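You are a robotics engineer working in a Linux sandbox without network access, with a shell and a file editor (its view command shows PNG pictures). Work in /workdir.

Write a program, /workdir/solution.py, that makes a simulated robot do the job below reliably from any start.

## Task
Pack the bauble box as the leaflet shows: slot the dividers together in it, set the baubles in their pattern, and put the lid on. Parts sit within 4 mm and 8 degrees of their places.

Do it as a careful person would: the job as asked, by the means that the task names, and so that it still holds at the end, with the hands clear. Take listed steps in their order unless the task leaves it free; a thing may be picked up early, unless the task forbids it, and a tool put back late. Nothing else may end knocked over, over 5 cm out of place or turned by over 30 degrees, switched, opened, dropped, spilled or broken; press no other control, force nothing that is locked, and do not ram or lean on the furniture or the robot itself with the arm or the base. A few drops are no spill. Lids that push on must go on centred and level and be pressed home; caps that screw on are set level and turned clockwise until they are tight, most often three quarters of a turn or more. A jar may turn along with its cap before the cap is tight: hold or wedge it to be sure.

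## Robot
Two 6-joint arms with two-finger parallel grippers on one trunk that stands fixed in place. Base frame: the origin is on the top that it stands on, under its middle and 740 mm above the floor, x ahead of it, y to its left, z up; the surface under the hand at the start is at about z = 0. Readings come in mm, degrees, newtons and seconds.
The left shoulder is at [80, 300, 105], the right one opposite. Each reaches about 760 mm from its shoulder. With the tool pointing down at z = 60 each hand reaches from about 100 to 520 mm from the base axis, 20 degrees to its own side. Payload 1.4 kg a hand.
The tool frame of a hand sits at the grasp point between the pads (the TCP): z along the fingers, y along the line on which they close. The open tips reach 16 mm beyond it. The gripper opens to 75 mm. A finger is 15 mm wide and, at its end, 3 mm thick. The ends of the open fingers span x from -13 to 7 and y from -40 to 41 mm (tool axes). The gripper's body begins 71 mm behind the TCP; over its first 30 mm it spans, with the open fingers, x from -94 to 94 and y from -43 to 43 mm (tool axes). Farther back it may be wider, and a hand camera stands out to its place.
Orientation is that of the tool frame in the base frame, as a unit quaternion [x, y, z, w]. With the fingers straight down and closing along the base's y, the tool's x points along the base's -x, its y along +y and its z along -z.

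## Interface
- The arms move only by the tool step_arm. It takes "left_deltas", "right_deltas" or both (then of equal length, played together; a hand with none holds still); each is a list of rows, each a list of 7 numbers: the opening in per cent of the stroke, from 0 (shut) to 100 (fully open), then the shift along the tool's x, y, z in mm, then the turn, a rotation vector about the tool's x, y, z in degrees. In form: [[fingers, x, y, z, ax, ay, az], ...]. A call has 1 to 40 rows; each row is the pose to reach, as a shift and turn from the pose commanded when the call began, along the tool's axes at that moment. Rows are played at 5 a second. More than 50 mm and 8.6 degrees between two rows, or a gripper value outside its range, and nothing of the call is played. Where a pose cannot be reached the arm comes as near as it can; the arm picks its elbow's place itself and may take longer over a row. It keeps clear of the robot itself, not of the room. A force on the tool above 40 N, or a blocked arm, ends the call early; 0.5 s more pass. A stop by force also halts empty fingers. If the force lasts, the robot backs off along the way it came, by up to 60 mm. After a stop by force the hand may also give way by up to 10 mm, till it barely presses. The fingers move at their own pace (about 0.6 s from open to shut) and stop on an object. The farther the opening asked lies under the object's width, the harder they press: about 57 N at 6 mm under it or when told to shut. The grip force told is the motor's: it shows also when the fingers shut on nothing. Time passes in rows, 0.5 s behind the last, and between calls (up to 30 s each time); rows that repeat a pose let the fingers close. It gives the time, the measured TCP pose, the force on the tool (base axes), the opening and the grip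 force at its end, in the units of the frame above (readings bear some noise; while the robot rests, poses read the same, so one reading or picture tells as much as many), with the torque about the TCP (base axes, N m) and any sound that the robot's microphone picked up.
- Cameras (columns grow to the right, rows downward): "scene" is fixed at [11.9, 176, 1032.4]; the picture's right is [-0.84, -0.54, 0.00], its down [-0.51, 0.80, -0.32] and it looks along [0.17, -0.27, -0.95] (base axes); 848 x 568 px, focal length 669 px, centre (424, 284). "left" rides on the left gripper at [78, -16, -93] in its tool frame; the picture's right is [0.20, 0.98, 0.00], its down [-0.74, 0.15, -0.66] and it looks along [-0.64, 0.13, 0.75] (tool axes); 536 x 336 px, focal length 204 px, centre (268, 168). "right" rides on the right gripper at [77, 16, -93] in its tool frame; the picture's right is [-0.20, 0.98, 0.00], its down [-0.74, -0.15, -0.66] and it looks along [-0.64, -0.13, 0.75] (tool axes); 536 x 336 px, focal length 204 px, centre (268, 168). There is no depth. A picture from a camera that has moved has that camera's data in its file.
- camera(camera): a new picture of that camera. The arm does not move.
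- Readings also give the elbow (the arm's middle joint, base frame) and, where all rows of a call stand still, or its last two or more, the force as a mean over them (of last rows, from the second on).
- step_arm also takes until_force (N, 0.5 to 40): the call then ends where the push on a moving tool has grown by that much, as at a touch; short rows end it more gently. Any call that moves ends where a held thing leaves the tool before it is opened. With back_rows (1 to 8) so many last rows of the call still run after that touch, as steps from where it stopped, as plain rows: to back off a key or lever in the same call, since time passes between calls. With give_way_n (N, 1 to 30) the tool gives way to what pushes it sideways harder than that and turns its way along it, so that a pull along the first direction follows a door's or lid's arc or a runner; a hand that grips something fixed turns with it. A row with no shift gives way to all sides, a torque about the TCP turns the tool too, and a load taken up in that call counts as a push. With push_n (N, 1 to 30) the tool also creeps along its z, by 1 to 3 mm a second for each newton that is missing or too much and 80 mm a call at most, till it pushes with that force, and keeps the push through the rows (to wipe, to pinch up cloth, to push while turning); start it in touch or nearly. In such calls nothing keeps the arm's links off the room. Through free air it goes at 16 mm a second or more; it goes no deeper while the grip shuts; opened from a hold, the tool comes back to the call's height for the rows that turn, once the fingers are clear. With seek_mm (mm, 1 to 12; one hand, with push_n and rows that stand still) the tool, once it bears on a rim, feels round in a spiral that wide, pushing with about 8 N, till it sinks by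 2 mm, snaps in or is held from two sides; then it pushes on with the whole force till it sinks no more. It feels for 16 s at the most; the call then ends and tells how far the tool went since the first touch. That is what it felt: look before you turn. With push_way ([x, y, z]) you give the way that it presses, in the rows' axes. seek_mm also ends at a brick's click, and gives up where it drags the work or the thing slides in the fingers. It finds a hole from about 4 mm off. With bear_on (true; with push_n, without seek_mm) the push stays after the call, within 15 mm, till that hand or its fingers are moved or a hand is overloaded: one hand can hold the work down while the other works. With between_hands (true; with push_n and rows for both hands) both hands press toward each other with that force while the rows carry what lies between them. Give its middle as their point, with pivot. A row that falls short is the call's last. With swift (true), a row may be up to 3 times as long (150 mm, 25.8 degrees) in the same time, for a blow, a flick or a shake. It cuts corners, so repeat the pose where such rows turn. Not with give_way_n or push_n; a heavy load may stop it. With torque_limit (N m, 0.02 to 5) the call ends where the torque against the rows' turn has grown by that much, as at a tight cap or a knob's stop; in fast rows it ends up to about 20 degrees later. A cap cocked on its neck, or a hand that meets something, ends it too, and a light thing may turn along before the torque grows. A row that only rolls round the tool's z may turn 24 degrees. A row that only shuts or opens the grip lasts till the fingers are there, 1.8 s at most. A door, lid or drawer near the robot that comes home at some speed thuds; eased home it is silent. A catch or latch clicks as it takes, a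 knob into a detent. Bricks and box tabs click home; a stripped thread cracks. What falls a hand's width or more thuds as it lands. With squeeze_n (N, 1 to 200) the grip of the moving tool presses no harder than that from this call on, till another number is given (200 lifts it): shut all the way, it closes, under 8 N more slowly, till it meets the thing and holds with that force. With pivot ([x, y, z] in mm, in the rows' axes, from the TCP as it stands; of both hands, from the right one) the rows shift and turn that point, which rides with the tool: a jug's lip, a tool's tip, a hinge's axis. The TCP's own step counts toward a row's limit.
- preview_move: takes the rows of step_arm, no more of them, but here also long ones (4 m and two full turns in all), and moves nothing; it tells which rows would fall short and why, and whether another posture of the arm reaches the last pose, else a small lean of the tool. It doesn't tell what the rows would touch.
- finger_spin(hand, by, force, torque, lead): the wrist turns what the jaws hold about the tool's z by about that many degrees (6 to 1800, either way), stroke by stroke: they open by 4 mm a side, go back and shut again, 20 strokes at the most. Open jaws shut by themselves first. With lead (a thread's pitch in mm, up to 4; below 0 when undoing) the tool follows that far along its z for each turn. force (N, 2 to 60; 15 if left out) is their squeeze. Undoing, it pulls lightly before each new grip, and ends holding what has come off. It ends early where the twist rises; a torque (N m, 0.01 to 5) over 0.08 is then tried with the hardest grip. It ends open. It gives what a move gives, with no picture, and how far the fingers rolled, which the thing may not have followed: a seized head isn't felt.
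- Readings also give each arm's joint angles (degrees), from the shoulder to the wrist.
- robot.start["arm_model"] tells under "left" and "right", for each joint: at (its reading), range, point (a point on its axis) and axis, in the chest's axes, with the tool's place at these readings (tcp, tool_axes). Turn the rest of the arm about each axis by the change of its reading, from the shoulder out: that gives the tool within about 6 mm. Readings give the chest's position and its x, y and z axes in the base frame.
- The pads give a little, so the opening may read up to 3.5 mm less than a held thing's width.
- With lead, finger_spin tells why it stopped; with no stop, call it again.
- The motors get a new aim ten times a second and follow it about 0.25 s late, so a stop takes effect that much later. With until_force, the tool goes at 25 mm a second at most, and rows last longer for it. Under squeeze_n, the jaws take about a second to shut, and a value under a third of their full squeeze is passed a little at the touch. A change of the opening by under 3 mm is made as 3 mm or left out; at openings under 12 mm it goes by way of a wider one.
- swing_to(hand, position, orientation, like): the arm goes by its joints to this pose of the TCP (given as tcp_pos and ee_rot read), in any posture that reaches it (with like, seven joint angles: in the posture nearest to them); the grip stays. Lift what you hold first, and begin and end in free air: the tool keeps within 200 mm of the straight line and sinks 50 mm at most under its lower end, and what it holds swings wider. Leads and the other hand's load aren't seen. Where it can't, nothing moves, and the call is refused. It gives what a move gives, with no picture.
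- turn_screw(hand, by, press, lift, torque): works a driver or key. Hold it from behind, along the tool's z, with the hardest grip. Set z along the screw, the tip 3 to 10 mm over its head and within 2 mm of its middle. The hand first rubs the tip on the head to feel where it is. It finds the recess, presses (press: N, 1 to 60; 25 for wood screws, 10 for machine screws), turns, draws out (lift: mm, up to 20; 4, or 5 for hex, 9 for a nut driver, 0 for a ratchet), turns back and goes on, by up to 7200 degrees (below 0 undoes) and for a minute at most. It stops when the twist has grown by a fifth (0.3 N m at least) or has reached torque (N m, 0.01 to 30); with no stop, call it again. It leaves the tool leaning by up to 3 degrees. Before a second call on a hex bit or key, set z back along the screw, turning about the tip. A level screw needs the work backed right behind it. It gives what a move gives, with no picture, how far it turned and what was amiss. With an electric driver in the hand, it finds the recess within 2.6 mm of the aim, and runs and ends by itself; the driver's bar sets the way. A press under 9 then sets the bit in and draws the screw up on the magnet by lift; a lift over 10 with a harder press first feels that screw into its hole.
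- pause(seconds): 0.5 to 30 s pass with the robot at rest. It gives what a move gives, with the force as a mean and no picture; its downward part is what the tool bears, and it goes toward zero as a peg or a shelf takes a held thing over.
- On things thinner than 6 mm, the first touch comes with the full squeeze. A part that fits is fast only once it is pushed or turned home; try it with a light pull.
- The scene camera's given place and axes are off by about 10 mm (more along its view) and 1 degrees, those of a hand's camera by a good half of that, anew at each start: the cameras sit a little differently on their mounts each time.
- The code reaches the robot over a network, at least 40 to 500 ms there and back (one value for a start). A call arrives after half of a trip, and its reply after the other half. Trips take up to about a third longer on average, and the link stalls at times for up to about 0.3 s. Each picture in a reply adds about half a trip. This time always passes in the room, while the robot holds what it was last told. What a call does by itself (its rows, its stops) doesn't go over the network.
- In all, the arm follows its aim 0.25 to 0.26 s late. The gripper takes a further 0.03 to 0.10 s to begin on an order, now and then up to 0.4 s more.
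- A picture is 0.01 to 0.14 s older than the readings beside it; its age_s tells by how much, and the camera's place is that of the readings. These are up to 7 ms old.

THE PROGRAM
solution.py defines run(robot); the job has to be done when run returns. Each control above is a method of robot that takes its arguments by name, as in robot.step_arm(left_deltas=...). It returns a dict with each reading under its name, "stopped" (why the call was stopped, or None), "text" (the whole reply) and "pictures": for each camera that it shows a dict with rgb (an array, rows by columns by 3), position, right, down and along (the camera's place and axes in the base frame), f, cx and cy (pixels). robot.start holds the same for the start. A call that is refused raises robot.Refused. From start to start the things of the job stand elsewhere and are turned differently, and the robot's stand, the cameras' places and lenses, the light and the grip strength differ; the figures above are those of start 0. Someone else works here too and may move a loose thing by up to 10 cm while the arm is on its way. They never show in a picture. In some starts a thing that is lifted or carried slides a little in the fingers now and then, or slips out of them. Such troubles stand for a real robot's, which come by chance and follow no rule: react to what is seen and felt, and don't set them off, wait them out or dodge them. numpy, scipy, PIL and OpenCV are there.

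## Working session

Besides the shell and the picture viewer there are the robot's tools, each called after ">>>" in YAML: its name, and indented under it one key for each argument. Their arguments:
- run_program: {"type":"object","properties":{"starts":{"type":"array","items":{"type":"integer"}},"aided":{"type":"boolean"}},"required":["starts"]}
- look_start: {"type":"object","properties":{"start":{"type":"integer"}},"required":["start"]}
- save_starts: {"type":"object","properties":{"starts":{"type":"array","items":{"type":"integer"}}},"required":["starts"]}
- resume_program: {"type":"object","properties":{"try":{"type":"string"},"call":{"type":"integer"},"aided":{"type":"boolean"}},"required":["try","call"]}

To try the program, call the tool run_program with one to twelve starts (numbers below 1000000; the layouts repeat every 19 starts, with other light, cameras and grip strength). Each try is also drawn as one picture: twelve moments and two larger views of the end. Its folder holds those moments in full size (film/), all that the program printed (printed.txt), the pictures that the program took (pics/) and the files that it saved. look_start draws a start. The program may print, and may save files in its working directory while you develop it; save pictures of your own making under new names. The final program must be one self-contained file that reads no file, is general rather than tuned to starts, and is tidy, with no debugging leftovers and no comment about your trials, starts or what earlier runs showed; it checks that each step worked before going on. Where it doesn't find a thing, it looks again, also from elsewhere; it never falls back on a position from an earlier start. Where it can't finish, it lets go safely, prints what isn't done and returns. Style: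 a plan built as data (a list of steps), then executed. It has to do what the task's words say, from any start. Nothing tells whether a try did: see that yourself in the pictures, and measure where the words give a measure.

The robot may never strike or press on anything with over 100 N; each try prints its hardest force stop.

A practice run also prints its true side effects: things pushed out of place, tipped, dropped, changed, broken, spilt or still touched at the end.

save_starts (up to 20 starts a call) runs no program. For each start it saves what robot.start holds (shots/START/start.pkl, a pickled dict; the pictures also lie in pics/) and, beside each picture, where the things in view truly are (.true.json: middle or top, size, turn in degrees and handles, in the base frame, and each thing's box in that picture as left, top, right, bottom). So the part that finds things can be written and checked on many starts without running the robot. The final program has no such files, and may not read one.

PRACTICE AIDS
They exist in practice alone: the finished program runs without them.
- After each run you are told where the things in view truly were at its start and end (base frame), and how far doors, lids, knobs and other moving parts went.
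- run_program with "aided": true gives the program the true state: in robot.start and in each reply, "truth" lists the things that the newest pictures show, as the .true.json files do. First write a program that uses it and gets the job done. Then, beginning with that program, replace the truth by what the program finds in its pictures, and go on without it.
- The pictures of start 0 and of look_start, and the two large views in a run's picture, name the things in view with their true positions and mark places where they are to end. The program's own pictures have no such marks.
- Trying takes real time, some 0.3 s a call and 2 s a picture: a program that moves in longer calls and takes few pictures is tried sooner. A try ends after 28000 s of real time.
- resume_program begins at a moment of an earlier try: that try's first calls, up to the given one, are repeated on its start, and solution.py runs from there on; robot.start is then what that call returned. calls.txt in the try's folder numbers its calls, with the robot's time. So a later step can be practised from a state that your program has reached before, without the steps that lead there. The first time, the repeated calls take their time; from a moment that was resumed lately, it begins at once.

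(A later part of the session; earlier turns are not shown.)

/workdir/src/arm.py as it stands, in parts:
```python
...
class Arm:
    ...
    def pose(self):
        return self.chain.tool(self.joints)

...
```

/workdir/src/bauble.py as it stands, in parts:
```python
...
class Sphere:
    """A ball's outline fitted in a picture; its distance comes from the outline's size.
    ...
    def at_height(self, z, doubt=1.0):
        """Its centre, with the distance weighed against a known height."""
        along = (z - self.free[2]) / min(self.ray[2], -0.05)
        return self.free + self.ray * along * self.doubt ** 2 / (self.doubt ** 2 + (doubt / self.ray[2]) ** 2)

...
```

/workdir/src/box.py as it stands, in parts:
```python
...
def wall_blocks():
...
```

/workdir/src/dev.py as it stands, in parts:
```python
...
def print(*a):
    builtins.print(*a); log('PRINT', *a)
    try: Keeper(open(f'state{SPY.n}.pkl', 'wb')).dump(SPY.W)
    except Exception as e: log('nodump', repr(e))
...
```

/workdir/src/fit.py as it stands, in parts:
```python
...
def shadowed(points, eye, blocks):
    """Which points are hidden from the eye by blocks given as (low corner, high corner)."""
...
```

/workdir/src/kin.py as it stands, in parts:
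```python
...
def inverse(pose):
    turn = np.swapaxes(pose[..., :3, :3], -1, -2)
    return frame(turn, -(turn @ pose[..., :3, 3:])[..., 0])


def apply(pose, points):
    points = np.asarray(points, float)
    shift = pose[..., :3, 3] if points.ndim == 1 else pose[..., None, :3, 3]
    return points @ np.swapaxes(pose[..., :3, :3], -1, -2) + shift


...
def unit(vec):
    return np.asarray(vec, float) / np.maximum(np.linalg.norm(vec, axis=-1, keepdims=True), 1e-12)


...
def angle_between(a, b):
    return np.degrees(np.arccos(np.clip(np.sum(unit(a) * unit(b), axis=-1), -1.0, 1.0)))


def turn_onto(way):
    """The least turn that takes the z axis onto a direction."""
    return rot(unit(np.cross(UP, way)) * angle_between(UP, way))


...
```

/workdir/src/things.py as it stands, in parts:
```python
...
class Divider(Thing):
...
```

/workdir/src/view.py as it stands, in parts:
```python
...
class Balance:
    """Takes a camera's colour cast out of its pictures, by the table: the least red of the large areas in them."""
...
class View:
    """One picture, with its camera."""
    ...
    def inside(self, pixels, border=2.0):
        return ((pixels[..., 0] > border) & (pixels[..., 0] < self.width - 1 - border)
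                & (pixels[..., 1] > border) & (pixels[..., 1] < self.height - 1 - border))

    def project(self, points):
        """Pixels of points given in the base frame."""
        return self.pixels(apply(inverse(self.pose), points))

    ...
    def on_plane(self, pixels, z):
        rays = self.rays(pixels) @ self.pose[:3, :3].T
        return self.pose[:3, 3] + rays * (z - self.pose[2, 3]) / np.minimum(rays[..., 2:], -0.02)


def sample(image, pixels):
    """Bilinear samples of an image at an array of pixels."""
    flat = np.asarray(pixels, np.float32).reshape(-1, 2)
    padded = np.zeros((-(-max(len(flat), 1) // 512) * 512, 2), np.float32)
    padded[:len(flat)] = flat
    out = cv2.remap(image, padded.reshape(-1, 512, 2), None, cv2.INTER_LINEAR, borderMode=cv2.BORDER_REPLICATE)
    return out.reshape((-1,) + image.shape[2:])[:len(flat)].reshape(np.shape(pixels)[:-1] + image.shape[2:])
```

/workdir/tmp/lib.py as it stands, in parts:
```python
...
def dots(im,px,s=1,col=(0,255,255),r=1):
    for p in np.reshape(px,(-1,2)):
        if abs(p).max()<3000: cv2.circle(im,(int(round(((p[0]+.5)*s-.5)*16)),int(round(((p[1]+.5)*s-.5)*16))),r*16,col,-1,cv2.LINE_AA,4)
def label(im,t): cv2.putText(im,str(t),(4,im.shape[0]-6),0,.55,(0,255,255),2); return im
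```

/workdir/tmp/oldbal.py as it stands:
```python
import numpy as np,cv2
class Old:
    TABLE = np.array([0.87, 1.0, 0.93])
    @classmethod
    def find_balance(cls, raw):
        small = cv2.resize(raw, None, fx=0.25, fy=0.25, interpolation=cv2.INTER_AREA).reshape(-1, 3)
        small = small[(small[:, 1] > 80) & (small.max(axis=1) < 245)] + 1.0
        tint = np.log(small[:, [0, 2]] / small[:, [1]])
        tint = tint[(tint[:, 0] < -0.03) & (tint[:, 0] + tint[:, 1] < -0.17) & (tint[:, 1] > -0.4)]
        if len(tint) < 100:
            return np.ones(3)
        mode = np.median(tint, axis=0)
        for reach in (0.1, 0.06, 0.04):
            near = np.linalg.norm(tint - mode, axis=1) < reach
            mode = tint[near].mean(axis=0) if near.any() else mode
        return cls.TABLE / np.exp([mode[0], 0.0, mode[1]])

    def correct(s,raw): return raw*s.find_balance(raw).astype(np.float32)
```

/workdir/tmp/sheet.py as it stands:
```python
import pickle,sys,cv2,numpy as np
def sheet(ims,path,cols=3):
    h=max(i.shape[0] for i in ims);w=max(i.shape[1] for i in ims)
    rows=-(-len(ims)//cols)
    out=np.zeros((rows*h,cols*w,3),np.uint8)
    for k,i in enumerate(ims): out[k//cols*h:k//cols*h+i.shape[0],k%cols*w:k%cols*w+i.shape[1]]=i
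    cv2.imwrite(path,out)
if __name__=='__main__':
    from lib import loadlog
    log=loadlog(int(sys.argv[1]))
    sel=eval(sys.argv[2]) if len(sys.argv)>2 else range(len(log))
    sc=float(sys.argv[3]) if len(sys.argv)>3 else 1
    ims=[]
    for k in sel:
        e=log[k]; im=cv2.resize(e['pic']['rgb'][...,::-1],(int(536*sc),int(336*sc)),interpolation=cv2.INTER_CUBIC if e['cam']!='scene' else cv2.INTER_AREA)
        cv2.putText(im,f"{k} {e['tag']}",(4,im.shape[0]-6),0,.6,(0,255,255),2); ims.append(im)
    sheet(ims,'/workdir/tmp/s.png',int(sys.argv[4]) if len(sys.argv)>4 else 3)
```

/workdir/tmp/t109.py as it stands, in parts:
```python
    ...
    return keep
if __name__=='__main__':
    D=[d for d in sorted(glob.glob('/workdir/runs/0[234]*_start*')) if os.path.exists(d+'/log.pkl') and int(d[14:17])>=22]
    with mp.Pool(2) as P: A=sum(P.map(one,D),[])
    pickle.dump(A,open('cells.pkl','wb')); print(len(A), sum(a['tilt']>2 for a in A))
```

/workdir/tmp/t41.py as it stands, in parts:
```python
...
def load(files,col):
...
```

```bash
cd /workdir; cat src/world.py; cat src/view.py
```

```text
# What is known of the table.

PARKED = np.array([-40.0, -15.0, 100.0, 70.0, 90.0, 0.0])
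ROBOT_FEET = [rod([0, 0, 0], [-20, 0, 700], 45)] + [rod([60, y, 0], [60, y, 70], 45) for y in (-300, 300)]
ROBOT_FEET += [rod([60, y - 80, 0], [60, y + 80, 0], 50) for y in (-300, 300)]
BOARD_HALF, BOARD_TO_GROOVES = (140.0, 105.0), 96.0
DIMPLES = grid((14, -48, -110), (-64, 0, 64), (IN_DIMPLE,)).T


def bump(place, width):
    """A weight for each cell of the map that falls off around a place."""
    return np.exp(-0.5 * np.sum(((MAP - np.asarray(place)[:2]) / width) ** 2, axis=2))


def levelled(pose, z=0.0):
    return flat_pose(pose[0, 3], pose[1, 3], z, yaw_of(pose))


class World:
    """The arms, and what is known of the things on the table."""

    def __init__(self, robot, parts):
        self.robot, self.calibration, self.parts = robot, Calibration(), parts
        self.arms = {side: Arm(robot, side) for side in ("left", "right")}
        self.box, self.lanes, self.boards, self.leaflet_foot, self.left_edge = None, 0.0, {}, 450.0, 580.0
        self.loose, self.packed, self.done, self.dimples, self.unread, self.disturbed = [], {}, set(), [], [], False
        self.unseen, self.wood, self.lookouts = bump((300, 50), (170, 380)), np.zeros(MAP.shape[:2]), []
        for arm in self.arms.values():
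            arm.fellow = self.arms["left" if arm.side == "right" else "right"]
            self.calibration.enrol(arm)
            self.calibration.see_tips(arm, View(robot.start["pictures"][arm.side], arm.balance, arm.opening))

    def fixtures(self):
        """The table, the leaflet's slope, the walls behind and beside the table, and the robot's own feet."""
        return [block(frame(None, [300, 0, -100]), (900, 900), 100),
                block(frame(ry(18), [self.leaflet_foot + 10, 100, 0]), (10, 900), 290),
                block(frame(None, [self.leaflet_foot + 290, 0, 0]), (100, 900), 900),
                block(frame(None, [300, self.left_edge + 85, 0]), (900, 100), 900),
                *ROBOT_FEET]

    def overhead(self, arm):
        """What an arm keeps clear of on its way above the table."""
        return Solids(self.fixtures() + [block(frame(), (900, 900), ALL_BELOW)] + arm.fellow.solids(arm.fellow.joints))

    def around(self, without=None, extra=()):
        """What a hand keeps clear of down among the things."""
        items = self.fixtures() + [block(board, BOARD_HALF, BOARD_TOP) for board in self.boards.values()] + list(extra)
        items += [(self.box @ frame(None, (low + high) / 2), (high - low) / 2, 0.0)
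                  for low, high in np.array(wall_blocks())]
        items += [solid for thing in self.loose if thing is not without for solid in thing.solids(thing.pose)]
        items += [solid for step, thing in self.packed.items() if thing is not without
                  for solid in thing.solids(self.box @ step.place)]
        return Solids(items)

    def beside(self, arm, without=None):
        """The same, with the other arm parked."""
        return self.around(without, arm.fellow.solids(PARKED))

    def hider(self, view):
        """A test for the points that the box's walls or its dividers hide in a picture."""
        blocks, back = wall_blocks(), inverse(self.box)
        for step in self.packed:
            if step.kind is Divider:
                corners = apply(step.place, Divider.CORNERS)
                blocks.append([corners.min(axis=0), corners.max(axis=0)])
        return lambda points: shadowed(apply(back, points), apply(back, view.pose[:3, 3]), blocks)

    def in_box(self, place):
        return np.abs(apply(inverse(self.box), place)[:2]).max() < BOX_INNER

    def cell(self, place):
        """Where a bauble belongs in the cell of the box that is nearest to a place."""
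        steps = np.round(apply(inverse(self.box), place)[:2] / CELLS)
        return apply(self.box, np.r_[CELLS * steps, IN_BOX])

    def lies_at(self, thing, step):
        return np.linalg.norm(thing.place - apply(self.box, step.place[:3, 3])) < 15.0

    def held(self):
        """The grasp of the hand that holds a part, if one does."""
        return self.arms["left"].held or self.arms["right"].held

    def rest_height(self, place):
        """How high the centre of a bauble lies that rests at a place."""
        if self.in_box(place):
            return IN_BOX
        if any(np.linalg.norm(dimple[:2] - place[:2]) < 12 for dimple in self.dimples):
            return IN_DIMPLE
        on_board = any((np.abs(apply(inverse(board), place)[:2]) < BOARD_HALF).all() for board in self.boards.values())
        return BOARD_TOP + BALL if on_board else ON_TABLE

    def park(self, arm):
        if np.abs(arm.joints - PARKED).max() > 5.0:
            arm.go(PARKED, self.overhead(arm))

    def go(self, arm, goal, **options):
        """Takes an arm through free air, with the other one out of its way."""
        self.park(arm.fellow)
        arm.go(goal, self.overhead(arm), **options)

    def look_at(self, target, distances, sights=(-UP,), earlier=(), rays=(15, 24)):
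        """Pictures a target along one of the sights, as nearly as may be, and not along the earlier ones."""
        options, apart = [], 12.0 if self.in_box(target) else 32.0
        for arm in [self.held().arm] if self.held() else self.arms.values():
            solids = Solids(self.fixtures() + [block(frame(), (900, 900), ALL_BELOW)] + arm.fellow.solids(PARKED))
            q, sight, distance = viewpoints(arm, target, solids, distances, rays)
            cost = 0.5 * angle_between(sight[:, None], np.array(sights)).min(axis=1) + 0.15 * distance
            cost += 3.0 * (travel(arm.joints, q) + travel(arm.fellow.joints, PARKED))
            for old in earlier:
                cost += 1.2 * np.maximum(apart - angle_between(sight, old), 0.0)
            options += [(cost.min(), arm.side, q[np.argmin(cost)])] if len(q) else []
        if not options:
            raise Failure("no camera can get a view of that place")
        _, side, goal = min(options)
        self.go(self.arms[side], goal)
        view = (self.held() or self.arms[side]).look()
        view.sight = unit(target - view.pose[:3, 3])
        return view

    def circle_box(self, arm):
        """Pictures the box from postures that differ, until the arm's errors are known; gives the views."""
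        views, done, lost = [], [], self.box is None
        places = itertools.cycle([(320, 60), (300, 200), (300, -100), (200, 60), (400, 60)])
        for distance in (380, 200, 300, 220, 260, 200, 330, 240, 300, 200, 280, 340):
            if self.calibration.knows(arm):
                break
            self.park(arm.fellow)
            target = np.r_[next(places), BOX_HEIGHT] if lost else self.box[:3, 3] + BOX_HEIGHT * UP
            distances = [380] if lost else [distance, distance + 90]
            q, sight, _ = viewpoints(arm, target, self.overhead(arm), distances, [20])
            if not len(q):
                continue
            novelty = np.min([np.linalg.norm((q - old) * [1, 1, 1, 0.7, 1, 0.4], axis=1) for old in done]
                             + [np.full(len(q), 55.0)], axis=0)
            done.append(q[np.argmax(novelty - 0.6 * angle_between(sight, -UP) - 6.0 * travel(arm.joints, q))])
            self.go(arm, done[-1])
            views.append(arm.look())
            self.calibration.see_tips(arm, views[-1])
            fit = find_box(views[-1], rough=True)
            lost = fit is None and (self.box is None or not lost)
            if fit is not None:
                self.calibration.see_box(arm, fit)
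                self.box = levelled(arm.pose @ arm.mount @ fit.pose)
        return views

    def calibrate(self):
        """Learns both arms' errors from views of the box, and gives the views."""
        for arm in self.arms.values():
            arm.swing(arm.joints)
        views = [view for arm in 2 * list(self.arms.values()) for view in self.circle_box(arm)]
        for arm in self.arms.values():
            if not self.calibration.knows(arm, 2, 0):
                raise Failure(f"the {arm.side} camera didn't find the box")
        for view in views:
            view.tool = view.arm.errors.tool(*view.state)
            view.pose = view.tool @ view.arm.mount
        return views

    def see_box(self, view, anywhere=True):
        """The box as this picture has it, or None; keeps track of its place and of the way that its guides run."""
        fit = fit_box(view, self.box, False, (10, 5, 3, 2), True) if self.wanted(Divider, "green") == 0 else None
        fit = fit or fit_box(view, self.box, False, (10, 5, 3, 2)) or (find_box(view) if anywhere else None)
        if fit is None:
            return None
        place = fit.place @ frame(rz(90.0 * np.round(wrap(yaw_of(self.box) - yaw_of(fit.place)) / 90.0)))
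        if not self.packed:
            (red, seen), (other_red, other_seen) = (lane_redness(view, place @ frame(rz(turn))) for turn in (0, 90))
            self.lanes = min(self.lanes, 1.0) + red / (seen + 10.0) - other_red / (other_seen + 10.0)
            if self.lanes < 0.0:
                place, self.lanes = place @ frame(rz(90)), -self.lanes
        self.box = levelled(place)
        return place

    def box_stays(self, view):
        """Whether a picture from close by still shows the box where it was."""
        fit = fit_box(view, self.box, False, (10, 5, 3, 2))
        return fit is not None and np.linalg.norm(fit.place[:3, 3] - self.box[:3, 3]) < 12.0

    def look_at_box(self, spot=(0.0, 0.0, BOX_HEIGHT), distances=(200, 240, 290), sights=(-UP,), earlier=()):
        """A picture of a spot in the box, and the box as it has it. The sights are given in the box's axes."""
        earlier, wide = list(earlier), False
        for _ in range(6):
            target = apply(self.box, spot)
            view = self.look_at(target, (330, 390) if wide else distances, sights @ self.box[:3, :3].T, earlier)
            place = self.see_box(view)
            if place is not None and not wide and np.linalg.norm(apply(place, spot) - target) < 25.0:
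                self.see_cells(view, place)
                return view, place
            wide, earlier = place is None, earlier + [view.sight] * (place is None)
        raise Failure("the box isn't to be seen")

    def see_cells(self, view, box):
        """Takes note of baubles that have fallen into the box."""
        if self.wanted(Divider, "green") == 0:
            for step in self.parts:
                if step.kind is Bauble and step not in self.packed:
                    centre = apply(box, step.place[:3, 3])
                    colour = occupant(view, centre, self.hider(view))
                    if colour and len(self.known(Bauble, colour)) < self.wanted(Bauble, colour):
                        self.take_in(Bauble(colour, frame(None, centre), 3.0))

    def lose(self, thing):
        """Forgets a part that isn't where it was; it is looked for around there."""
        self.loose = [other for other in self.loose if other is not thing]
        self.unseen += bump(thing.place, 90.0)

    def wanted(self, kind, colour):
        """How many such parts are still to be packed."""
        return sum(step.kind is kind and step.colour == colour and step not in self.packed for step in self.parts)

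    def known(self, kind, colour):
        return [thing for thing in self.loose if isinstance(thing, kind) and thing.colour == colour]

    def open_ground(self, view, kind):
        """The cells of the map on which such a loose part may be looked for in this picture."""
        spots = np.dstack([MAP, np.full(MAP.shape[:2], 24.0)])
        taken = ROBOT_FEET + [block(self.box, (BOX_HALF + 8,) * 2, 60)]
        taken += [ball(apply(lid.pose, 10 * UP), 45.0) for lid in self.known(Lid, "pink")]
        if kind is Bauble:
            taken += [block(thing.pose, (DIVIDER_HALF, 8.0), 60) for thing in self.loose if isinstance(thing, Divider)]
        if len(self.boards) == 2:
            middle = np.mean([board[1, 3] for board in self.boards.values()])
            taken.append(block(frame(None, [self.leaflet_foot + 200, middle, 0]), (200, 270), 60))
        back, eye = inverse(self.box), view.pose[:3, 3]
        hidden = shadowed(apply(back, spots.reshape(-1, 3)), apply(back, eye), wall_blocks()).reshape(MAP.shape[:2])
        free = (Solids(taken).gaps(spots) > 6.0) & (np.linalg.norm(spots - eye, axis=2) < 480)
        return free & ~hidden if kind is Bauble else free

    def see_table(self, view):
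        """Keeps track of how far the table is known to reach, and of where it has been looked over."""
        table, sight = view.from_above(np.float32(view.table), 0.0)
        rows = np.nonzero((cv2.erode(table, np.ones((3, 3), np.uint8)) > 0.9).sum(axis=0) > 15)[0]
        self.left_edge = max([self.left_edge, *MAP[0, rows, 1]])
        distance = np.linalg.norm(np.dstack([MAP, 0 * table]) - view.pose[:3, 3], axis=2)
        self.unseen *= 1.0 - 0.85 * cv2.erode(sight, np.ones((17, 17), np.uint8)) * ramp(-distance, -520, -380)
        wood = view.from_above(view.shade("wood"), BOARD_TOP)[0]
        self.wood = np.maximum(self.wood, cv2.erode(wood, np.ones((3, 3), np.uint8)))

    def note(self, view):
        """Brings what is known of the loose parts up to date with a picture. Baubles wait till the boards are known."""
        other = view.arm.fellow.solids(view.other_joints, 0.0)
        for thing in self.loose:
            if thing.missing(view, self.around(thing, other)):
                self.lose(thing)
        sorts = dict.fromkeys((step.kind, step.colour) for step in self.parts if step not in self.packed)
        for kind, colour in sorted(sorts, key=lambda sort: sort[0] is Bauble):
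            if kind is Bauble and len(self.boards) < 2:
                self.unread.append(view)
                break
            for thing in kind.find(self, view, colour):
                if Solids(other).gaps(np.linspace(thing.place, view.pose[:3, 3], 20)).min() > 0:
                    self.take_in(thing)
            if kind is Divider and not any(step.colour == colour for step in self.packed):
                self.place_board(colour)

    def take_in(self, thing):
        for old in self.known(type(thing), thing.colour):
            if old.same_as(thing):
                return old.merge(thing)
        self.loose.append(thing)

    def rested(self, sphere):
        """Sets a sighted bauble down on what lies under it; false if its outline speaks against every such place."""
        heights = np.array([IN_DIMPLE, IN_BOX, ON_TABLE, BOARD_TOP + BALL])
        heights = [z for z in heights if self.rest_height(sphere.at_height(z, 0.0)) == z and sphere.sound(z, z)]
        if heights:
            sphere.centre = sphere.at_height(min(heights, key=lambda z: abs(z - sphere.free[2])))
        return bool(heights) or (sphere.doubt < 2.0 and sphere.sound(ON_TABLE, ALL_BELOW))

    def place_board(self, colour):
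        """Two dividers in their grooves tell where their board and its dimples are; the leaflet stands behind."""
        for first, second in itertools.combinations(self.known(Divider, colour), 2):
            if np.abs(np.abs(apply(inverse(first.pose), second.place)) - [0, 48, 0]).max() < 8:
                yaw = np.mean([wrap(yaw_of(divider.pose) + 90.0, 180.0) for divider in (first, second)])
                middle = flat_pose(*(first.place + second.place)[:2] / 2, 0.0, yaw)
                self.boards[colour] = middle @ frame(None, [-BOARD_TO_GROOVES, 0, 0])
                self.leaflet_foot = max(apply(board, [158.0, 0, 0])[0] for board in self.boards.values())
                if colour == "green":
                    self.dimples = list(apply(self.boards[colour], DIMPLES))

    def inspect(self, thing):
        """Looks closely at a loose part; one that can't be made out there is forgotten."""
        earlier, seen = [], False
        for _ in range(3):
            view = self.look_at(thing.place, thing.DISTANCES, thing.sights(), earlier)
            earlier.append(view.sight)
            self.note(view)
            if thing not in self.loose:
                return False
            seen = thing.refit(self, view) or seen
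            if seen and thing.sure():
                break
        if not seen:
            self.lose(thing)
        return seen

    def search(self, enough, looks=12):
        """Looks over the table, each time where least is known of it, until enough is found."""
        for _ in range(looks):
            if enough():
                break
            for board in self.boards.values():
                self.wood *= (np.abs((MAP - board[:2, 3]) @ board[:2, :2]) > np.add(BOARD_HALF, 25.0)).any(axis=2)
            ground = (MAP[..., 0] < self.leaflet_foot + 20) & (MAP[..., 1] < self.left_edge + 60)
            weight = cv2.GaussianBlur(np.float32((self.unseen + 3.0 * self.wood) * ground), (0, 0), 20.0)
            spot = np.r_[MAP[np.unravel_index(np.argmax(weight), weight.shape)], 20.0]
            earlier = [sight for old, sight in self.lookouts if np.linalg.norm(old - spot) < 130]
            self.unseen *= 1.0 - 0.5 * bump(spot, 70.0)
            self.wood *= 1.0 - 0.5 * bump(spot, 70.0)
            try:
                view = self.look_at(spot, (270, 310, 360), [unit([0.4, 0.0, -1.0])], earlier[-3:], (20, 28))
            except Failure:
                continue
            self.lookouts.append((spot, view.sight))
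            self.see_box(view, anywhere=False)
            self.see_table(view)
            self.note(view)
        return enough()

    def all_known(self):
        sorts = {(step.kind, step.colour) for step in self.parts}
        return all(len(self.known(*sort)) >= self.wanted(*sort) for sort in sorts)

    def survey(self):
        """Finds the box, then the boards by their dividers, then the other parts."""
        views = self.calibrate()
        self.unseen = bump(self.box[:3, 3] + [40, 0, 0], (170, 330))
        for view in views:
            self.see_box(view)
            self.see_table(view)
            self.note(view)
        self.unseen = np.sqrt(self.unseen * bump(self.box[:3, 3] + [40, 0, 0], (170, 330)))
        if not self.search(lambda: len(self.boards) == 2, 20):
            raise Failure("the dividers aren't to be found")
        while self.unread:
            self.note(self.unread.pop(0))
        self.search(self.all_known, 6)


# Pictures and their colours.

CELL = 3.0
MAP = np.stack(np.meshgrid(np.arange(-30.0, 650.0, CELL), np.arange(-650.0, 750.0, CELL), indexing="ij"), axis=2)


def ramp(value, low, high):
    return np.clip((value - low) / (high - low), 0.0, 1.0)


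def picture_pose(picture):
    axes = np.column_stack([picture["right"], picture["down"], picture["along"]])
    return frame(Rotation.from_matrix(axes).as_matrix(), picture["position"])


class Balance:
    """Takes a camera's colour cast out of its pictures, by the table: the least red of the large areas in them."""

    TABLE = np.array([0.87, 1.0, 0.93])

    def __init__(self):
        self.tints = np.log(self.TABLE[None, ::2])

    def correct(self, raw):
        small = cv2.resize(raw, None, fx=0.25, fy=0.25, interpolation=cv2.INTER_AREA).reshape(-1, 3)
        small = small[(small[:, 1] > 80) & (small.max(axis=1) < 245)] + 1.0
        latest = np.log(small[:, ::2] / small[:, 1:2])
        self.tints = np.r_[self.tints, latest[::5]]
        mode = np.median(self.tints[self.tints[:, 0] <= np.percentile(self.tints[:, 0], 20)], axis=0)
        for tints, reach in itertools.product((self.tints, latest), (0.06, 0.04)):
            near = np.linalg.norm(tints - mode, axis=1) < reach
            mode = tints[near].mean(axis=0) if near.sum() > 100 else mode
        rgb = raw * np.float32(self.TABLE / np.exp([mode[0], 0.0, mode[1]]))
        return np.where(raw > 252, rgb.max(axis=2, keepdims=True), rgb)


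class View:
    """One picture, with its camera."""

    def __init__(self, picture, balance, opening):
        self.rgb = balance.correct(np.asarray(picture["rgb"], np.float32))
        self.pose, self.opening = picture_pose(picture), opening
        self.f = float(picture["f"])
        self.centre = np.array([picture["cx"] - 0.5, picture["cy"] - 0.5])
        self.height, self.width = self.rgb.shape[:2]
        self.soft = cv2.GaussianBlur(self.rgb, (0, 0), 0.7)
        r, g, b = np.moveaxis(self.soft + 6.0, 2, 0)
        self.warm, self.blue, self.top = np.log(r / g), np.log(b / g), self.soft.max(axis=2)
        self.table = (np.hypot(self.warm + 0.135, self.blue + 0.07) < 0.075) & (self.top > 45)
        self.level = float(np.percentile(g[self.table], 70)) if self.table.sum() > 500 else 180.0
        self.grey, self.rosy = self.rgb @ np.float32([0.4, 0.5, 0.1]), self.rgb @ np.float32([0.5, -1.0, 0.5])
        self.maps = {}

    def shade(self, name):
        """How much each pixel looks like the named colour, from 0 to 1."""
        if name not in self.maps:
            warm, blue, light = self.warm, self.blue, self.top / self.level
            self.maps[name] = {
                "red": lambda: ramp(warm, 0.55, 0.95) * ramp(blue, -0.9, -0.6),
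                "green": lambda: ramp(-warm, 0.25, 0.45) * ramp(-blue, 0.15, 0.35),
                "gold": lambda: ramp(-blue, 0.6, 0.9) * ramp(-warm, -0.9, -0.65) * ramp(warm, -0.25, -0.1),
                "silver": lambda: ramp(light, 0.36, 0.48) * ramp(blue, -0.085, -0.045) * ramp(warm, -0.115, -0.075)
                * ramp(-warm, -0.14, -0.08) * ramp(-blue, -0.16, -0.1),
                "wood": lambda: ramp(warm, 0.0, 0.05) * ramp(-warm, -0.35, -0.25) * ramp(-blue, 0.14, 0.2)
                * ramp(blue, -0.65, -0.5),
                "pink": lambda: ramp(warm, 0.2, 0.32) * ramp(-warm, -1.0, -0.8) * ramp(blue, 0.02, 0.1),
                "pale": lambda: ramp(light, 0.55, 0.8) * ramp(blue, -0.26, -0.18) * ramp(warm, -0.11, -0.04)
                * ramp(-warm, -0.3, -0.2),
                "plain": lambda: ramp(light, 0.25, 0.4) * ramp(blue, -0.24, -0.17) * ramp(warm, -0.09, -0.03)
                * ramp(-warm, -0.3, -0.2),
                "black": lambda: ramp(-light, -0.5, -0.38) * ramp(-np.hypot(warm, blue), -0.55, -0.4),
            }[name]().astype(np.float32)
        return self.maps[name]

    def pixels(self, points):
        """Pixels of points given in the camera's frame."""
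        points = np.asarray(points, float)
        return self.centre + self.f * points[..., :2] / np.maximum(points[..., 2:], 0.01)

    def rays(self, pixels):
        flat = (np.asarray(pixels, float) - self.centre) / self.f
        rays = np.concatenate([flat, np.ones_like(flat[..., :1])], axis=-1)
        return rays / np.linalg.norm(rays, axis=-1, keepdims=True)

    def inside(self, pixels, border=2.0):
        return ((pixels[..., 0] > border) & (pixels[..., 0] < self.width - 1 - border)
                & (pixels[..., 1] > border) & (pixels[..., 1] < self.height - 1 - border))

    def project(self, points):
        """Pixels of points given in the base frame."""
        return self.pixels(apply(inverse(self.pose), points))

    def covered(self):
        """Where the hand hides the view."""
        if "covered" not in self.maps:
            rows, columns = np.indices(self.top.shape) - self.centre[::-1, None, None]
            hand = (rows > -62) & (np.abs(columns) < 62 + 1.2 * self.opening + 0.85 * rows)
            _, labels = cv2.connectedComponents(np.uint8(hand & (self.shade("black") > 0.5)))
            rooted = np.isin(labels, labels[-3:, 150:-150]) & (labels > 0)
            self.maps["covered"] = cv2.dilate(rooted.astype(np.float32), np.ones((5, 5), np.uint8))
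        return self.maps["covered"]

    def hide(self, points):
        """Counts what lies behind a convex thing, or a stack of them, given by its corners, as hidden too."""
        for corners in np.reshape(points, (-1,) + points.shape[-2:]):
            outline = cv2.convexHull(np.int32(np.clip(self.project(corners), -2000, 2000)))
            cv2.polylines(cv2.fillConvexPoly(self.covered(), outline, 1.0), [outline], True, 1.0, 5)

    def clear(self, pixels):
        return self.inside(pixels) & (sample(self.covered(), pixels) < 0.5)

    def from_above(self, image, z):
        """An image laid out on the level plane at height z, on the cells of MAP, and where it is in sight."""
        seen = apply(inverse(self.pose), np.concatenate([MAP, np.full(MAP.shape[:2] + (1,), z)], axis=2))
        pixels = self.pixels(seen)
        steep = self.pose[2, 3] - z > 0.42 * np.linalg.norm(seen, axis=2)
        sight = (seen[..., 2] > 20) & steep & self.clear(pixels)
        return sample(image, pixels) * sight, sight.astype(np.float32)

    def on_plane(self, pixels, z):
        rays = self.rays(pixels) @ self.pose[:3, :3].T
        return self.pose[:3, 3] + rays * (z - self.pose[2, 3]) / np.minimum(rays[..., 2:], -0.02)


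def sample(image, pixels):
    """Bilinear samples of an image at an array of pixels."""
    flat = np.asarray(pixels, np.float32).reshape(-1, 2)
    padded = np.zeros((-(-max(len(flat), 1) // 512) * 512, 2), np.float32)
    padded[:len(flat)] = flat
    out = cv2.remap(image, padded.reshape(-1, 512, 2), None, cv2.INTER_LINEAR, borderMode=cv2.BORDER_REPLICATE)
    return out.reshape((-1,) + image.shape[2:])[:len(flat)].reshape(np.shape(pixels)[:-1] + image.shape[2:])
```

```bash
cd /workdir/tmp; cat lib.py; cat > t110.py <<'EOF'
from lib import *
import pickle, sys
S = pickle.load(open('cells.pkl','rb'))
def mk(s):
    b = Balance(); b.tints = s['tints']
    v = View(s['pic'], b, s['opening']); v.pose = s['camera']; v.tool = s['tool']
    return v
def ring_match(image, radius, width, floor):
    image = cv2.GaussianBlur(np.float32(np.log(image + 20.0)), (0, 0), 0.8).reshape(*image.shape[:2], -1)
    slope = np.gradient(image, axis=0) + 1j * np.gradient(image, axis=1)
    doubled = (slope ** 2).mean(axis=2) / ((np.abs(slope) ** 2).mean(axis=2) + floor ** 2)
    n = int(radius + width + 1)
    offsets = np.arange(-n, n + 1)[:, None] + 1j * np.arange(-n, n + 1)
    ring = np.maximum(1.0 - np.abs(np.abs(offsets) - radius) / width, 0.0)
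    ring = ring / ring.sum() * np.exp(2j * np.angle(offsets))
    return sum(cv2.filter2D(np.float32(part(doubled)), -1, np.float32(part(ring))) for part in (np.real, np.imag))
def ball_in_cell(view, cell, step=0.5, R=18.1, width=1.0, floor=0.02, reach=6.5):
    seen = apply(inverse(view.pose), cell)
    spots = np.stack(np.meshgrid(*[np.arange(-28.0, 28.1, step)] * 2, indexing='ij'), axis=2)
    pixels = view.pixels(np.dstack([spots, np.full(spots.shape[:2], np.linalg.norm(seen))]) @ turn_onto(seen).T)
    score = ring_match(sample(view.rgb, pixels), R / step, width / step, floor)
    places = view.on_plane(pixels, cell[2])
    score = score * (np.linalg.norm(places - cell, axis=2) < reach)
    w = np.maximum(score - 0.85 * score.max(), 0) * (np.linalg.norm(places - places[score == score.max()][0], axis=2) < 2)
    return (places * w[..., None]).sum(axis=(0, 1)) / w.sum(), score.max()
if __name__ == '__main__':
    print(S[0].keys(), S[0]['cell'], S[0]['off'], S[0]['tag'])
    V = [mk(s) for s in S]
    for kw in [dict(), dict(floor=0.01), dict(floor=0.04), dict(width=1.5), dict(R=18.5), dict(R=17.7), dict(step=1.0, width=1.5, floor=0.03)]:
        E=[]
        for s, v in zip(S, V):
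            cell = apply(s['box'], s['cell'])
            p, sc = ball_in_cell(v, cell, **kw)
            e = apply(inverse(s['box']), p)[:2] - s['cell'][:2] - s['off'][:2]
            E.append((np.linalg.norm(e), sc, ['red','gold','silver'].index(s['colour']), s['tilt']))
        E = np.array(E)
        up = E[:,3] < 2
        print(kw, [ (np.round(np.percentile(E[up&(E[:,2]==c),0],[50,90,99]),2).tolist(), np.round(np.percentile(E[up&(E[:,2]==c),1],[5,50]),2).tolist()) for c in range(3)])
EOF
python3 t110.py
```

```text
import pickle,json,glob,os,sys
for _f in open('/workdir/src/ORDER').read().split():
    if os.path.exists(f'/workdir/src/{_f}'): exec(compile(open(f'/workdir/src/{_f}').read(),_f,'exec'))
from sheet import sheet
np.set_printoptions(precision=2,suppress=True,linewidth=200)
def start(i): return pickle.load(open(f'/workdir/shots/{i}/start.pkl','rb'))
def truth(i,c='scene'): return json.load(open(f'/workdir/shots/{i}/pics/000_{c}.true.json'))['things']
def loadlog(r,name='log'):
    f=open(glob.glob(f'/workdir/runs/{r:03d}_*/{name}.pkl')[0],'rb'); out=[]
    try:
        while True: out.append(pickle.load(f))
    except (EOFError,pickle.UnpicklingError): pass
    out=out[0] if isinstance(out[0],list) else out
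    if name=='log':
        B={c:Balance() for c in ('left','right','scene')}
        for e in out: e['bal']=B[e['cam']]
    return out
from oldbal import Old
def vw(e,bal=None):
    v=View(e['pic'],bal or e.get('bal') or Old(),e.get('opening') or 75.); v.pose=e['camera']; v.tool=e['tool']; return v
def bgr(v,s=1): return cv2.resize(np.clip(v.rgb[...,::-1],0,255).astype(np.uint8),None,fx=s,fy=s,interpolation=cv2.INTER_CUBIC)
def dots(im,px,s=1,col=(0,255,255),r=1):
    for p in np.reshape(px,(-1,2)):
        if abs(p).max()<3000: cv2.circle(im,(int(round(((p[0]+.5)*s-.5)*16)),int(round(((p[1]+.5)*s-.5)*16))),r*16,col,-1,cv2.LINE_AA,4)
def label(im,t): cv2.putText(im,str(t),(4,im.shape[0]-6),0,.55,(0,255,255),2); return imbash: 14272 Killed                     python3 t110.py
```

```bash
cd /workdir/tmp; python3 - <<'EOF'
import re
s=open('t110.py').read()
s=s[:s.index("if __name__")]+'''if __name__ == '__main__':
    print(S[0].keys(), S[0]['cell'], S[0]['off'], S[0]['tag'])
    KW=[dict(), dict(floor=0.01), dict(floor=0.04), dict(width=1.5), dict(R=18.5), dict(R=17.7), dict(step=1.0, width=1.5, floor=0.03)]
    EE=[[] for _ in KW]
    for s in S:
        v = mk(s)
        for kw,E in zip(KW,EE):
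            cell = apply(s['box'], s['cell'])
            p, sc = ball_in_cell(v, cell, **kw)
            e = apply(inverse(s['box']), p)[:2] - s['cell'][:2] - s['off'][:2]
            E.append((np.linalg.norm(e), sc, ['red','gold','silver'].index(s['colour']), s['tilt']))
    for kw,E in zip(KW,EE):
        E = np.array(E)
        up = E[:,3] < 2
        print(kw, [ (np.round(np.percentile(E[up&(E[:,2]==c),0],[50,90,99]),2).tolist(), np.round(np.percentile(E[up&(E[:,2]==c),1],[5,50]),2).tolist()) for c in range(3)])
'''
open('t110.py','w').write(s)
EOF
free -m; time python3 t110.py
```

```text
               total        used        free      shared  buff/cache   available
Mem:            3984         310        3731          13         134        3674
Swap:              0           0           0
dict_keys(['run', 'call', 'tag', 'pic', 'tints', 'camera', 'tool', 'opening', 'box', 'cell', 'off', 'tilt', 'colour']) [-0.  0. 22.] [-0.59  0.81  3.  ] do/sits
{} [([0.77, 1.31, 4.65], [0.87, 0.93]), ([nan, nan, nan], [0.4, 0.83]), ([2.05, 3.18, 6.0], [0.48, 0.69])]
{'floor': 0.01} [([0.77, 1.32, 4.69], [0.88, 0.94]), ([nan, nan, nan], [0.42, 0.86]), ([2.12, 3.49, 5.81], [0.48, 0.72])]
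{'floor': 0.04} [([0.76, 1.31, 4.64], [0.81, 0.89]), ([nan, nan, nan], [0.37, 0.74]), ([2.04, 3.7, 5.82], [0.45, 0.61])]
{'width': 1.5} [([0.77, 1.32, 4.87], [0.85, 0.91]), ([nan, nan, nan], [0.39, 0.82]), ([2.11, 3.27, 6.18], [0.47, 0.67])]
{'R': 18.5} [([0.77, 1.43, 4.59], [0.85, 0.91]), ([nan, nan, nan], [0.39, 0.85]), ([0.81, 3.08, 5.65], [0.49, 0.7])]
{'R': 17.7} [([0.81, 1.28, 5.03], [0.85, 0.92]), ([nan, nan, nan], [0.42, 0.81]), ([2.19, 3.16, 5.38], [0.48, 0.72])]
{'step': 1.0, 'width': 1.5, 'floor': 0.03} [([0.79, 1.41, 4.06], [0.87, 0.92]), ([nan, nan, nan], [0.43, 0.84]), ([2.91, 5.52, 6.47], [0.47, 0.68])]/workdir/tmp/t110.py:25: RuntimeWarning: invalid value encountered in divide
  return (places * w[..., None]).sum(axis=(0, 1)) / w.sum(), score.max()

real	0m52.190s
user	0m51.459s
sys	0m0.660s
```

```bash
cd /workdir/tmp; cat > t111.py <<'EOF'
from t110 import *
import collections
ims=[];E=[]
print(collections.Counter(s['tag'] for s in S))
for i,s in enumerate(S):
    v=mk(s); cell=apply(s['box'], s['cell'])
    p,sc=ball_in_cell(v,cell,R=18.4)
    e=apply(inverse(s['box']), p)[:2]-s['cell'][:2]-s['off'][:2]
    ec=(s['box'][:3,:2]@e)@v.pose[:3,:3]
    ray=unit(cell-v.pose[:3,3])
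    E.append((np.linalg.norm(e),sc,['red','gold','silver'].index(s['colour']),s['tilt'],ec[0],ec[1],angle_between(ray,-UP), s['tag']=='do/sits'))
    if s['tilt']<2 and not np.linalg.norm(e)<1.8 and len(ims)<40:
        c=v.project(cell); k=5; h=36
        im=bgr(v,k); true=apply(s['box'],s['cell']+np.r_[s['off'][:2],0])
        ring=rz(np.arange(0,360,20.))[:,:,0]*18@turn_onto(ray).T
        if np.isfinite(p).all(): dots(im,v.project(p+ring),k,(0,255,0))
        dots(im,v.project(true+ring),k,(255,0,0))
        im=cv2.getRectSubPix(im,(2*h*k//2*1+40,2*h*k//2*1+40),tuple(float(x) for x in (c+.5)*k))
        ims.append(label(im,f"{i} {s['run']} {np.linalg.norm(e):.1f} {sc:.2f}"))
E=np.array(E); np.save('E111.npy',E)
up=(E[:,3]<2)&np.isfinite(E[:,0])
for c in range(3):
    m=up&(E[:,2]==c)&(E[:,7]>0); print(c,m.sum(),np.percentile(E[m,0],[50,90,99]),np.median(E[m,4:6],axis=0),np.percentile(E[m,6],[10,50,90]))
while len(ims)%8: ims.append(0*ims[0])
cv2.imwrite('s.png',np.vstack([np.hstack(ims[i:i+8]) for i in range(0,len(ims),8)]))
EOF
python3 t111.py
```

```text
Counter({'do/sits': 465, 'do/inspect': 52, 'do/pick': 5, 'relay/pick': 4, 'do/roll_back': 1})
0 160 [0.76 1.33 1.71] [0.05 0.04] [3.7  4.63 5.28]
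1 159 [0.71 1.24 1.73] [-0.11 -0.23] [3.83 4.68 5.68]
2 102 [0.95 3.08 5.2 ] [-0.02 -0.48] [3.88 4.9  5.72]/workdir/tmp/t110.py:25: RuntimeWarning: invalid value encountered in divide
  return (places * w[..., None]).sum(axis=(0, 1)) / w.sum(), score.max()
```

View /workdir/tmp/s.png

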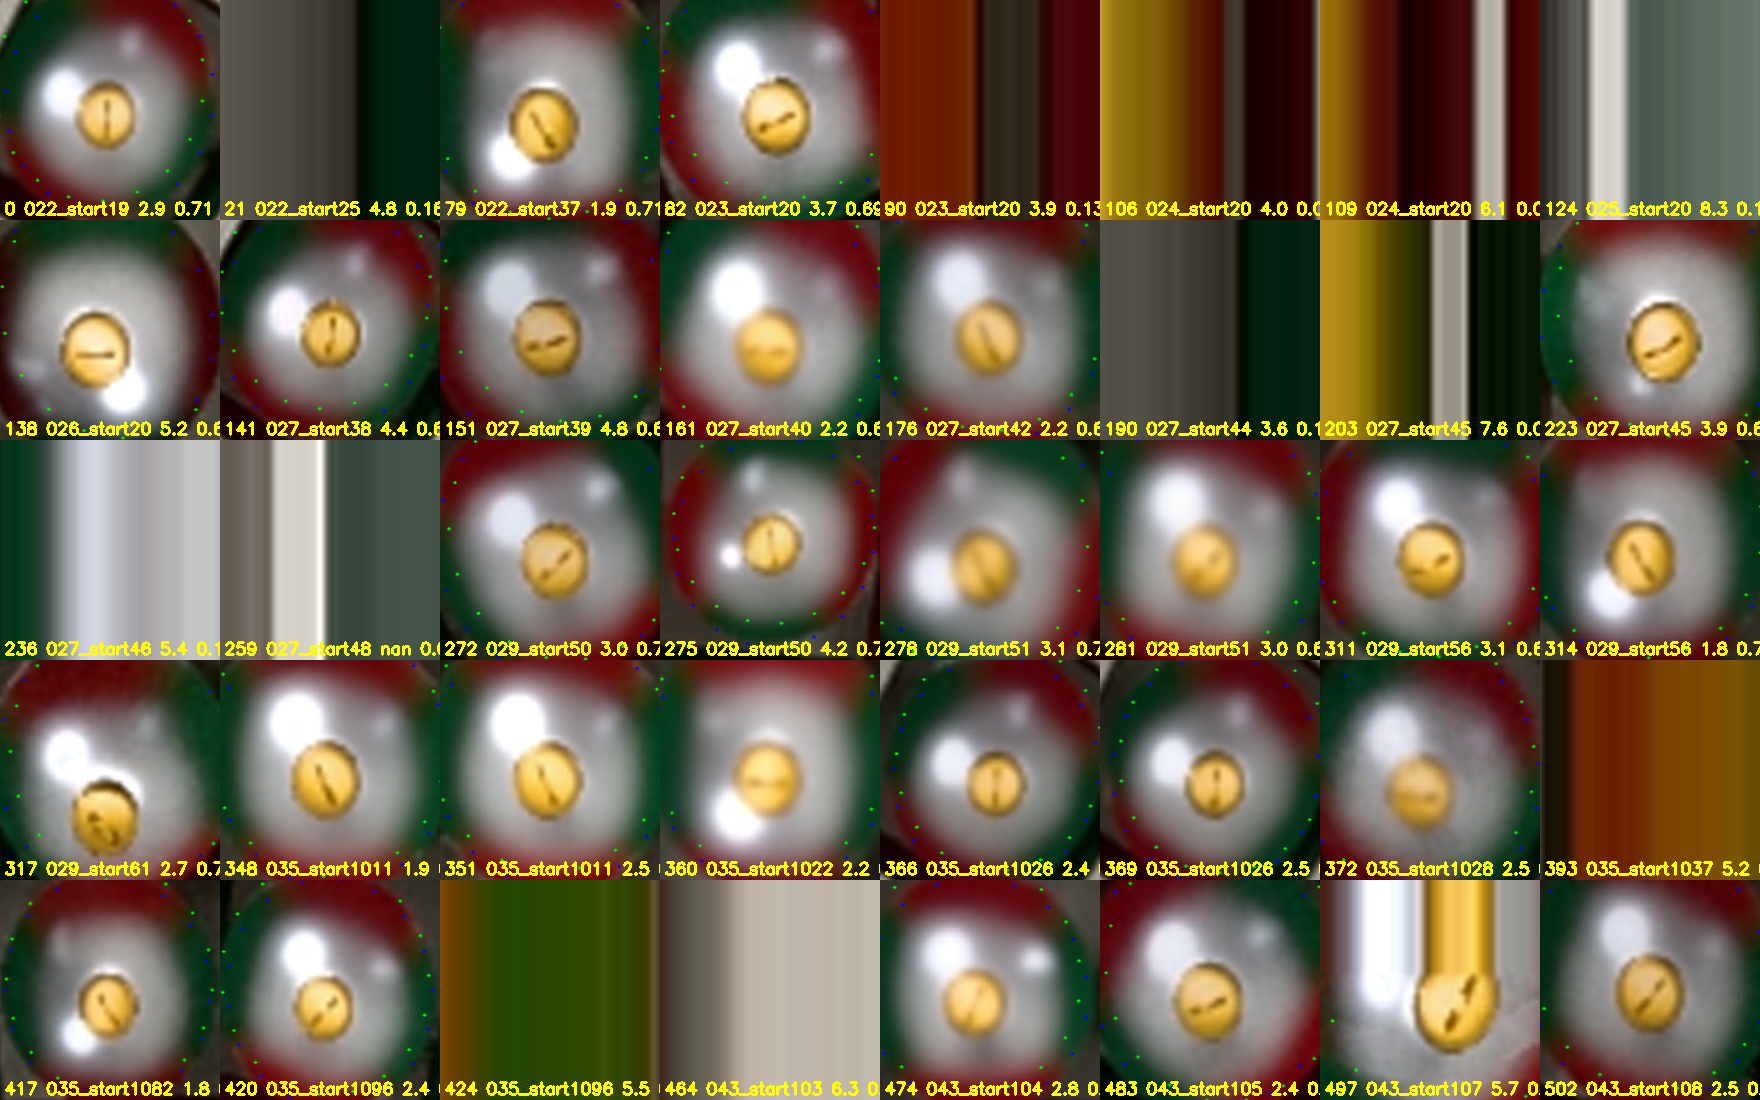

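```bash
cd /workdir/tmp; cat > t112.py <<'EOF'
from t110 import *
blocks=wall_blocks()
for st in PLAN[:4]:
    c=apply(st.place,Divider.CORNERS); blocks.append([c.min(0),c.max(0)])
E=[]
for i,s in enumerate(S):
    v=mk(s); cell=apply(s['box'], s['cell']); back=inverse(s['box'])
    hid=lambda p: shadowed(apply(back,p),apply(back,v.pose[:3,3]),blocks)
    row=[]
    if not v.inside(v.project(cell)): continue
    for reach in (0.3,0.2):
        sp=Sphere(v,cell,s['colour'],reach,hidden=hid)
        p=sp.at_height(cell[2],0.0)
        e=apply(back,p)[:2]-s['cell'][:2]-s['off'][:2]
        row+= [np.linalg.norm(e),sp.support,sp.sight,sp.free[2]-cell[2]]
    E.append(row+[['red','gold','silver'].index(s['colour']),s['tilt'],s['tag']=='do/sits',i])
E=np.array(E)
up=(E[:,9]<2)
for k in (0,4):
  for c in range(3):
    m=up&(E[:,8]==c); print(c,m.sum(),'err',np.percentile(E[m,k],[50,90,99,100]),'sup',np.percentile(E[m,k+1],[1,10,50]),'sight',np.percentile(E[m,k+2],[1,10,50]),'z',np.percentile(E[m,k+3],[1,10,50,90,99]))
print(E[up&(E[:,0]>1.5)])
EOF
python3 t112.py
```

```text
0 168 err [0.7  1.21 1.52 1.65] sup [0.55 0.69 0.83] sight [0.63 0.8  1.  ] z [-2.06  0.56  2.09  3.54  4.64]
1 154 err [2.11 3.47 4.39 4.75] sup [0.33 0.42 0.5 ] sight [0.6  0.94 1.  ] z [-35.82 -28.13 -13.2    1.33   3.31]
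2 101 err [0.62 1.04 1.54 1.76] sup [0.65 0.77 0.88] sight [0.5  0.95 1.  ] z [-2.51  0.27  1.35  3.72  5.19]
0 168 err [0.68 1.2  1.5  1.68] sup [0.6  0.69 0.83] sight [0.63 0.8  1.  ] z [-0.83  0.57  2.11  3.68  4.79]
1 154 err [1.69 2.98 4.14 4.71] sup [0.3  0.39 0.48] sight [0.6  0.92 1.  ] z [-30.55 -23.81  -9.74   3.03   4.28]
2 101 err [0.6  1.05 1.54 1.75] sup [0.67 0.77 0.88] sight [0.5  0.95 1.  ] z [-2.66  0.21  1.36  3.78  5.16]
[[  1.52   0.85   1.   ...   0.     1.     3.  ]
 [  2.02   0.62   1.   ...   0.     1.     7.  ]
 [  1.98   0.48   1.   ...   0.     1.     8.  ]
 ...
 [  1.59   0.53   1.   ...   0.     1.   517.  ]
 [  2.27   0.45   1.   ...   0.     1.   520.  ]
 [  4.12   0.45   1.   ...   0.     1.   524.  ]]
```

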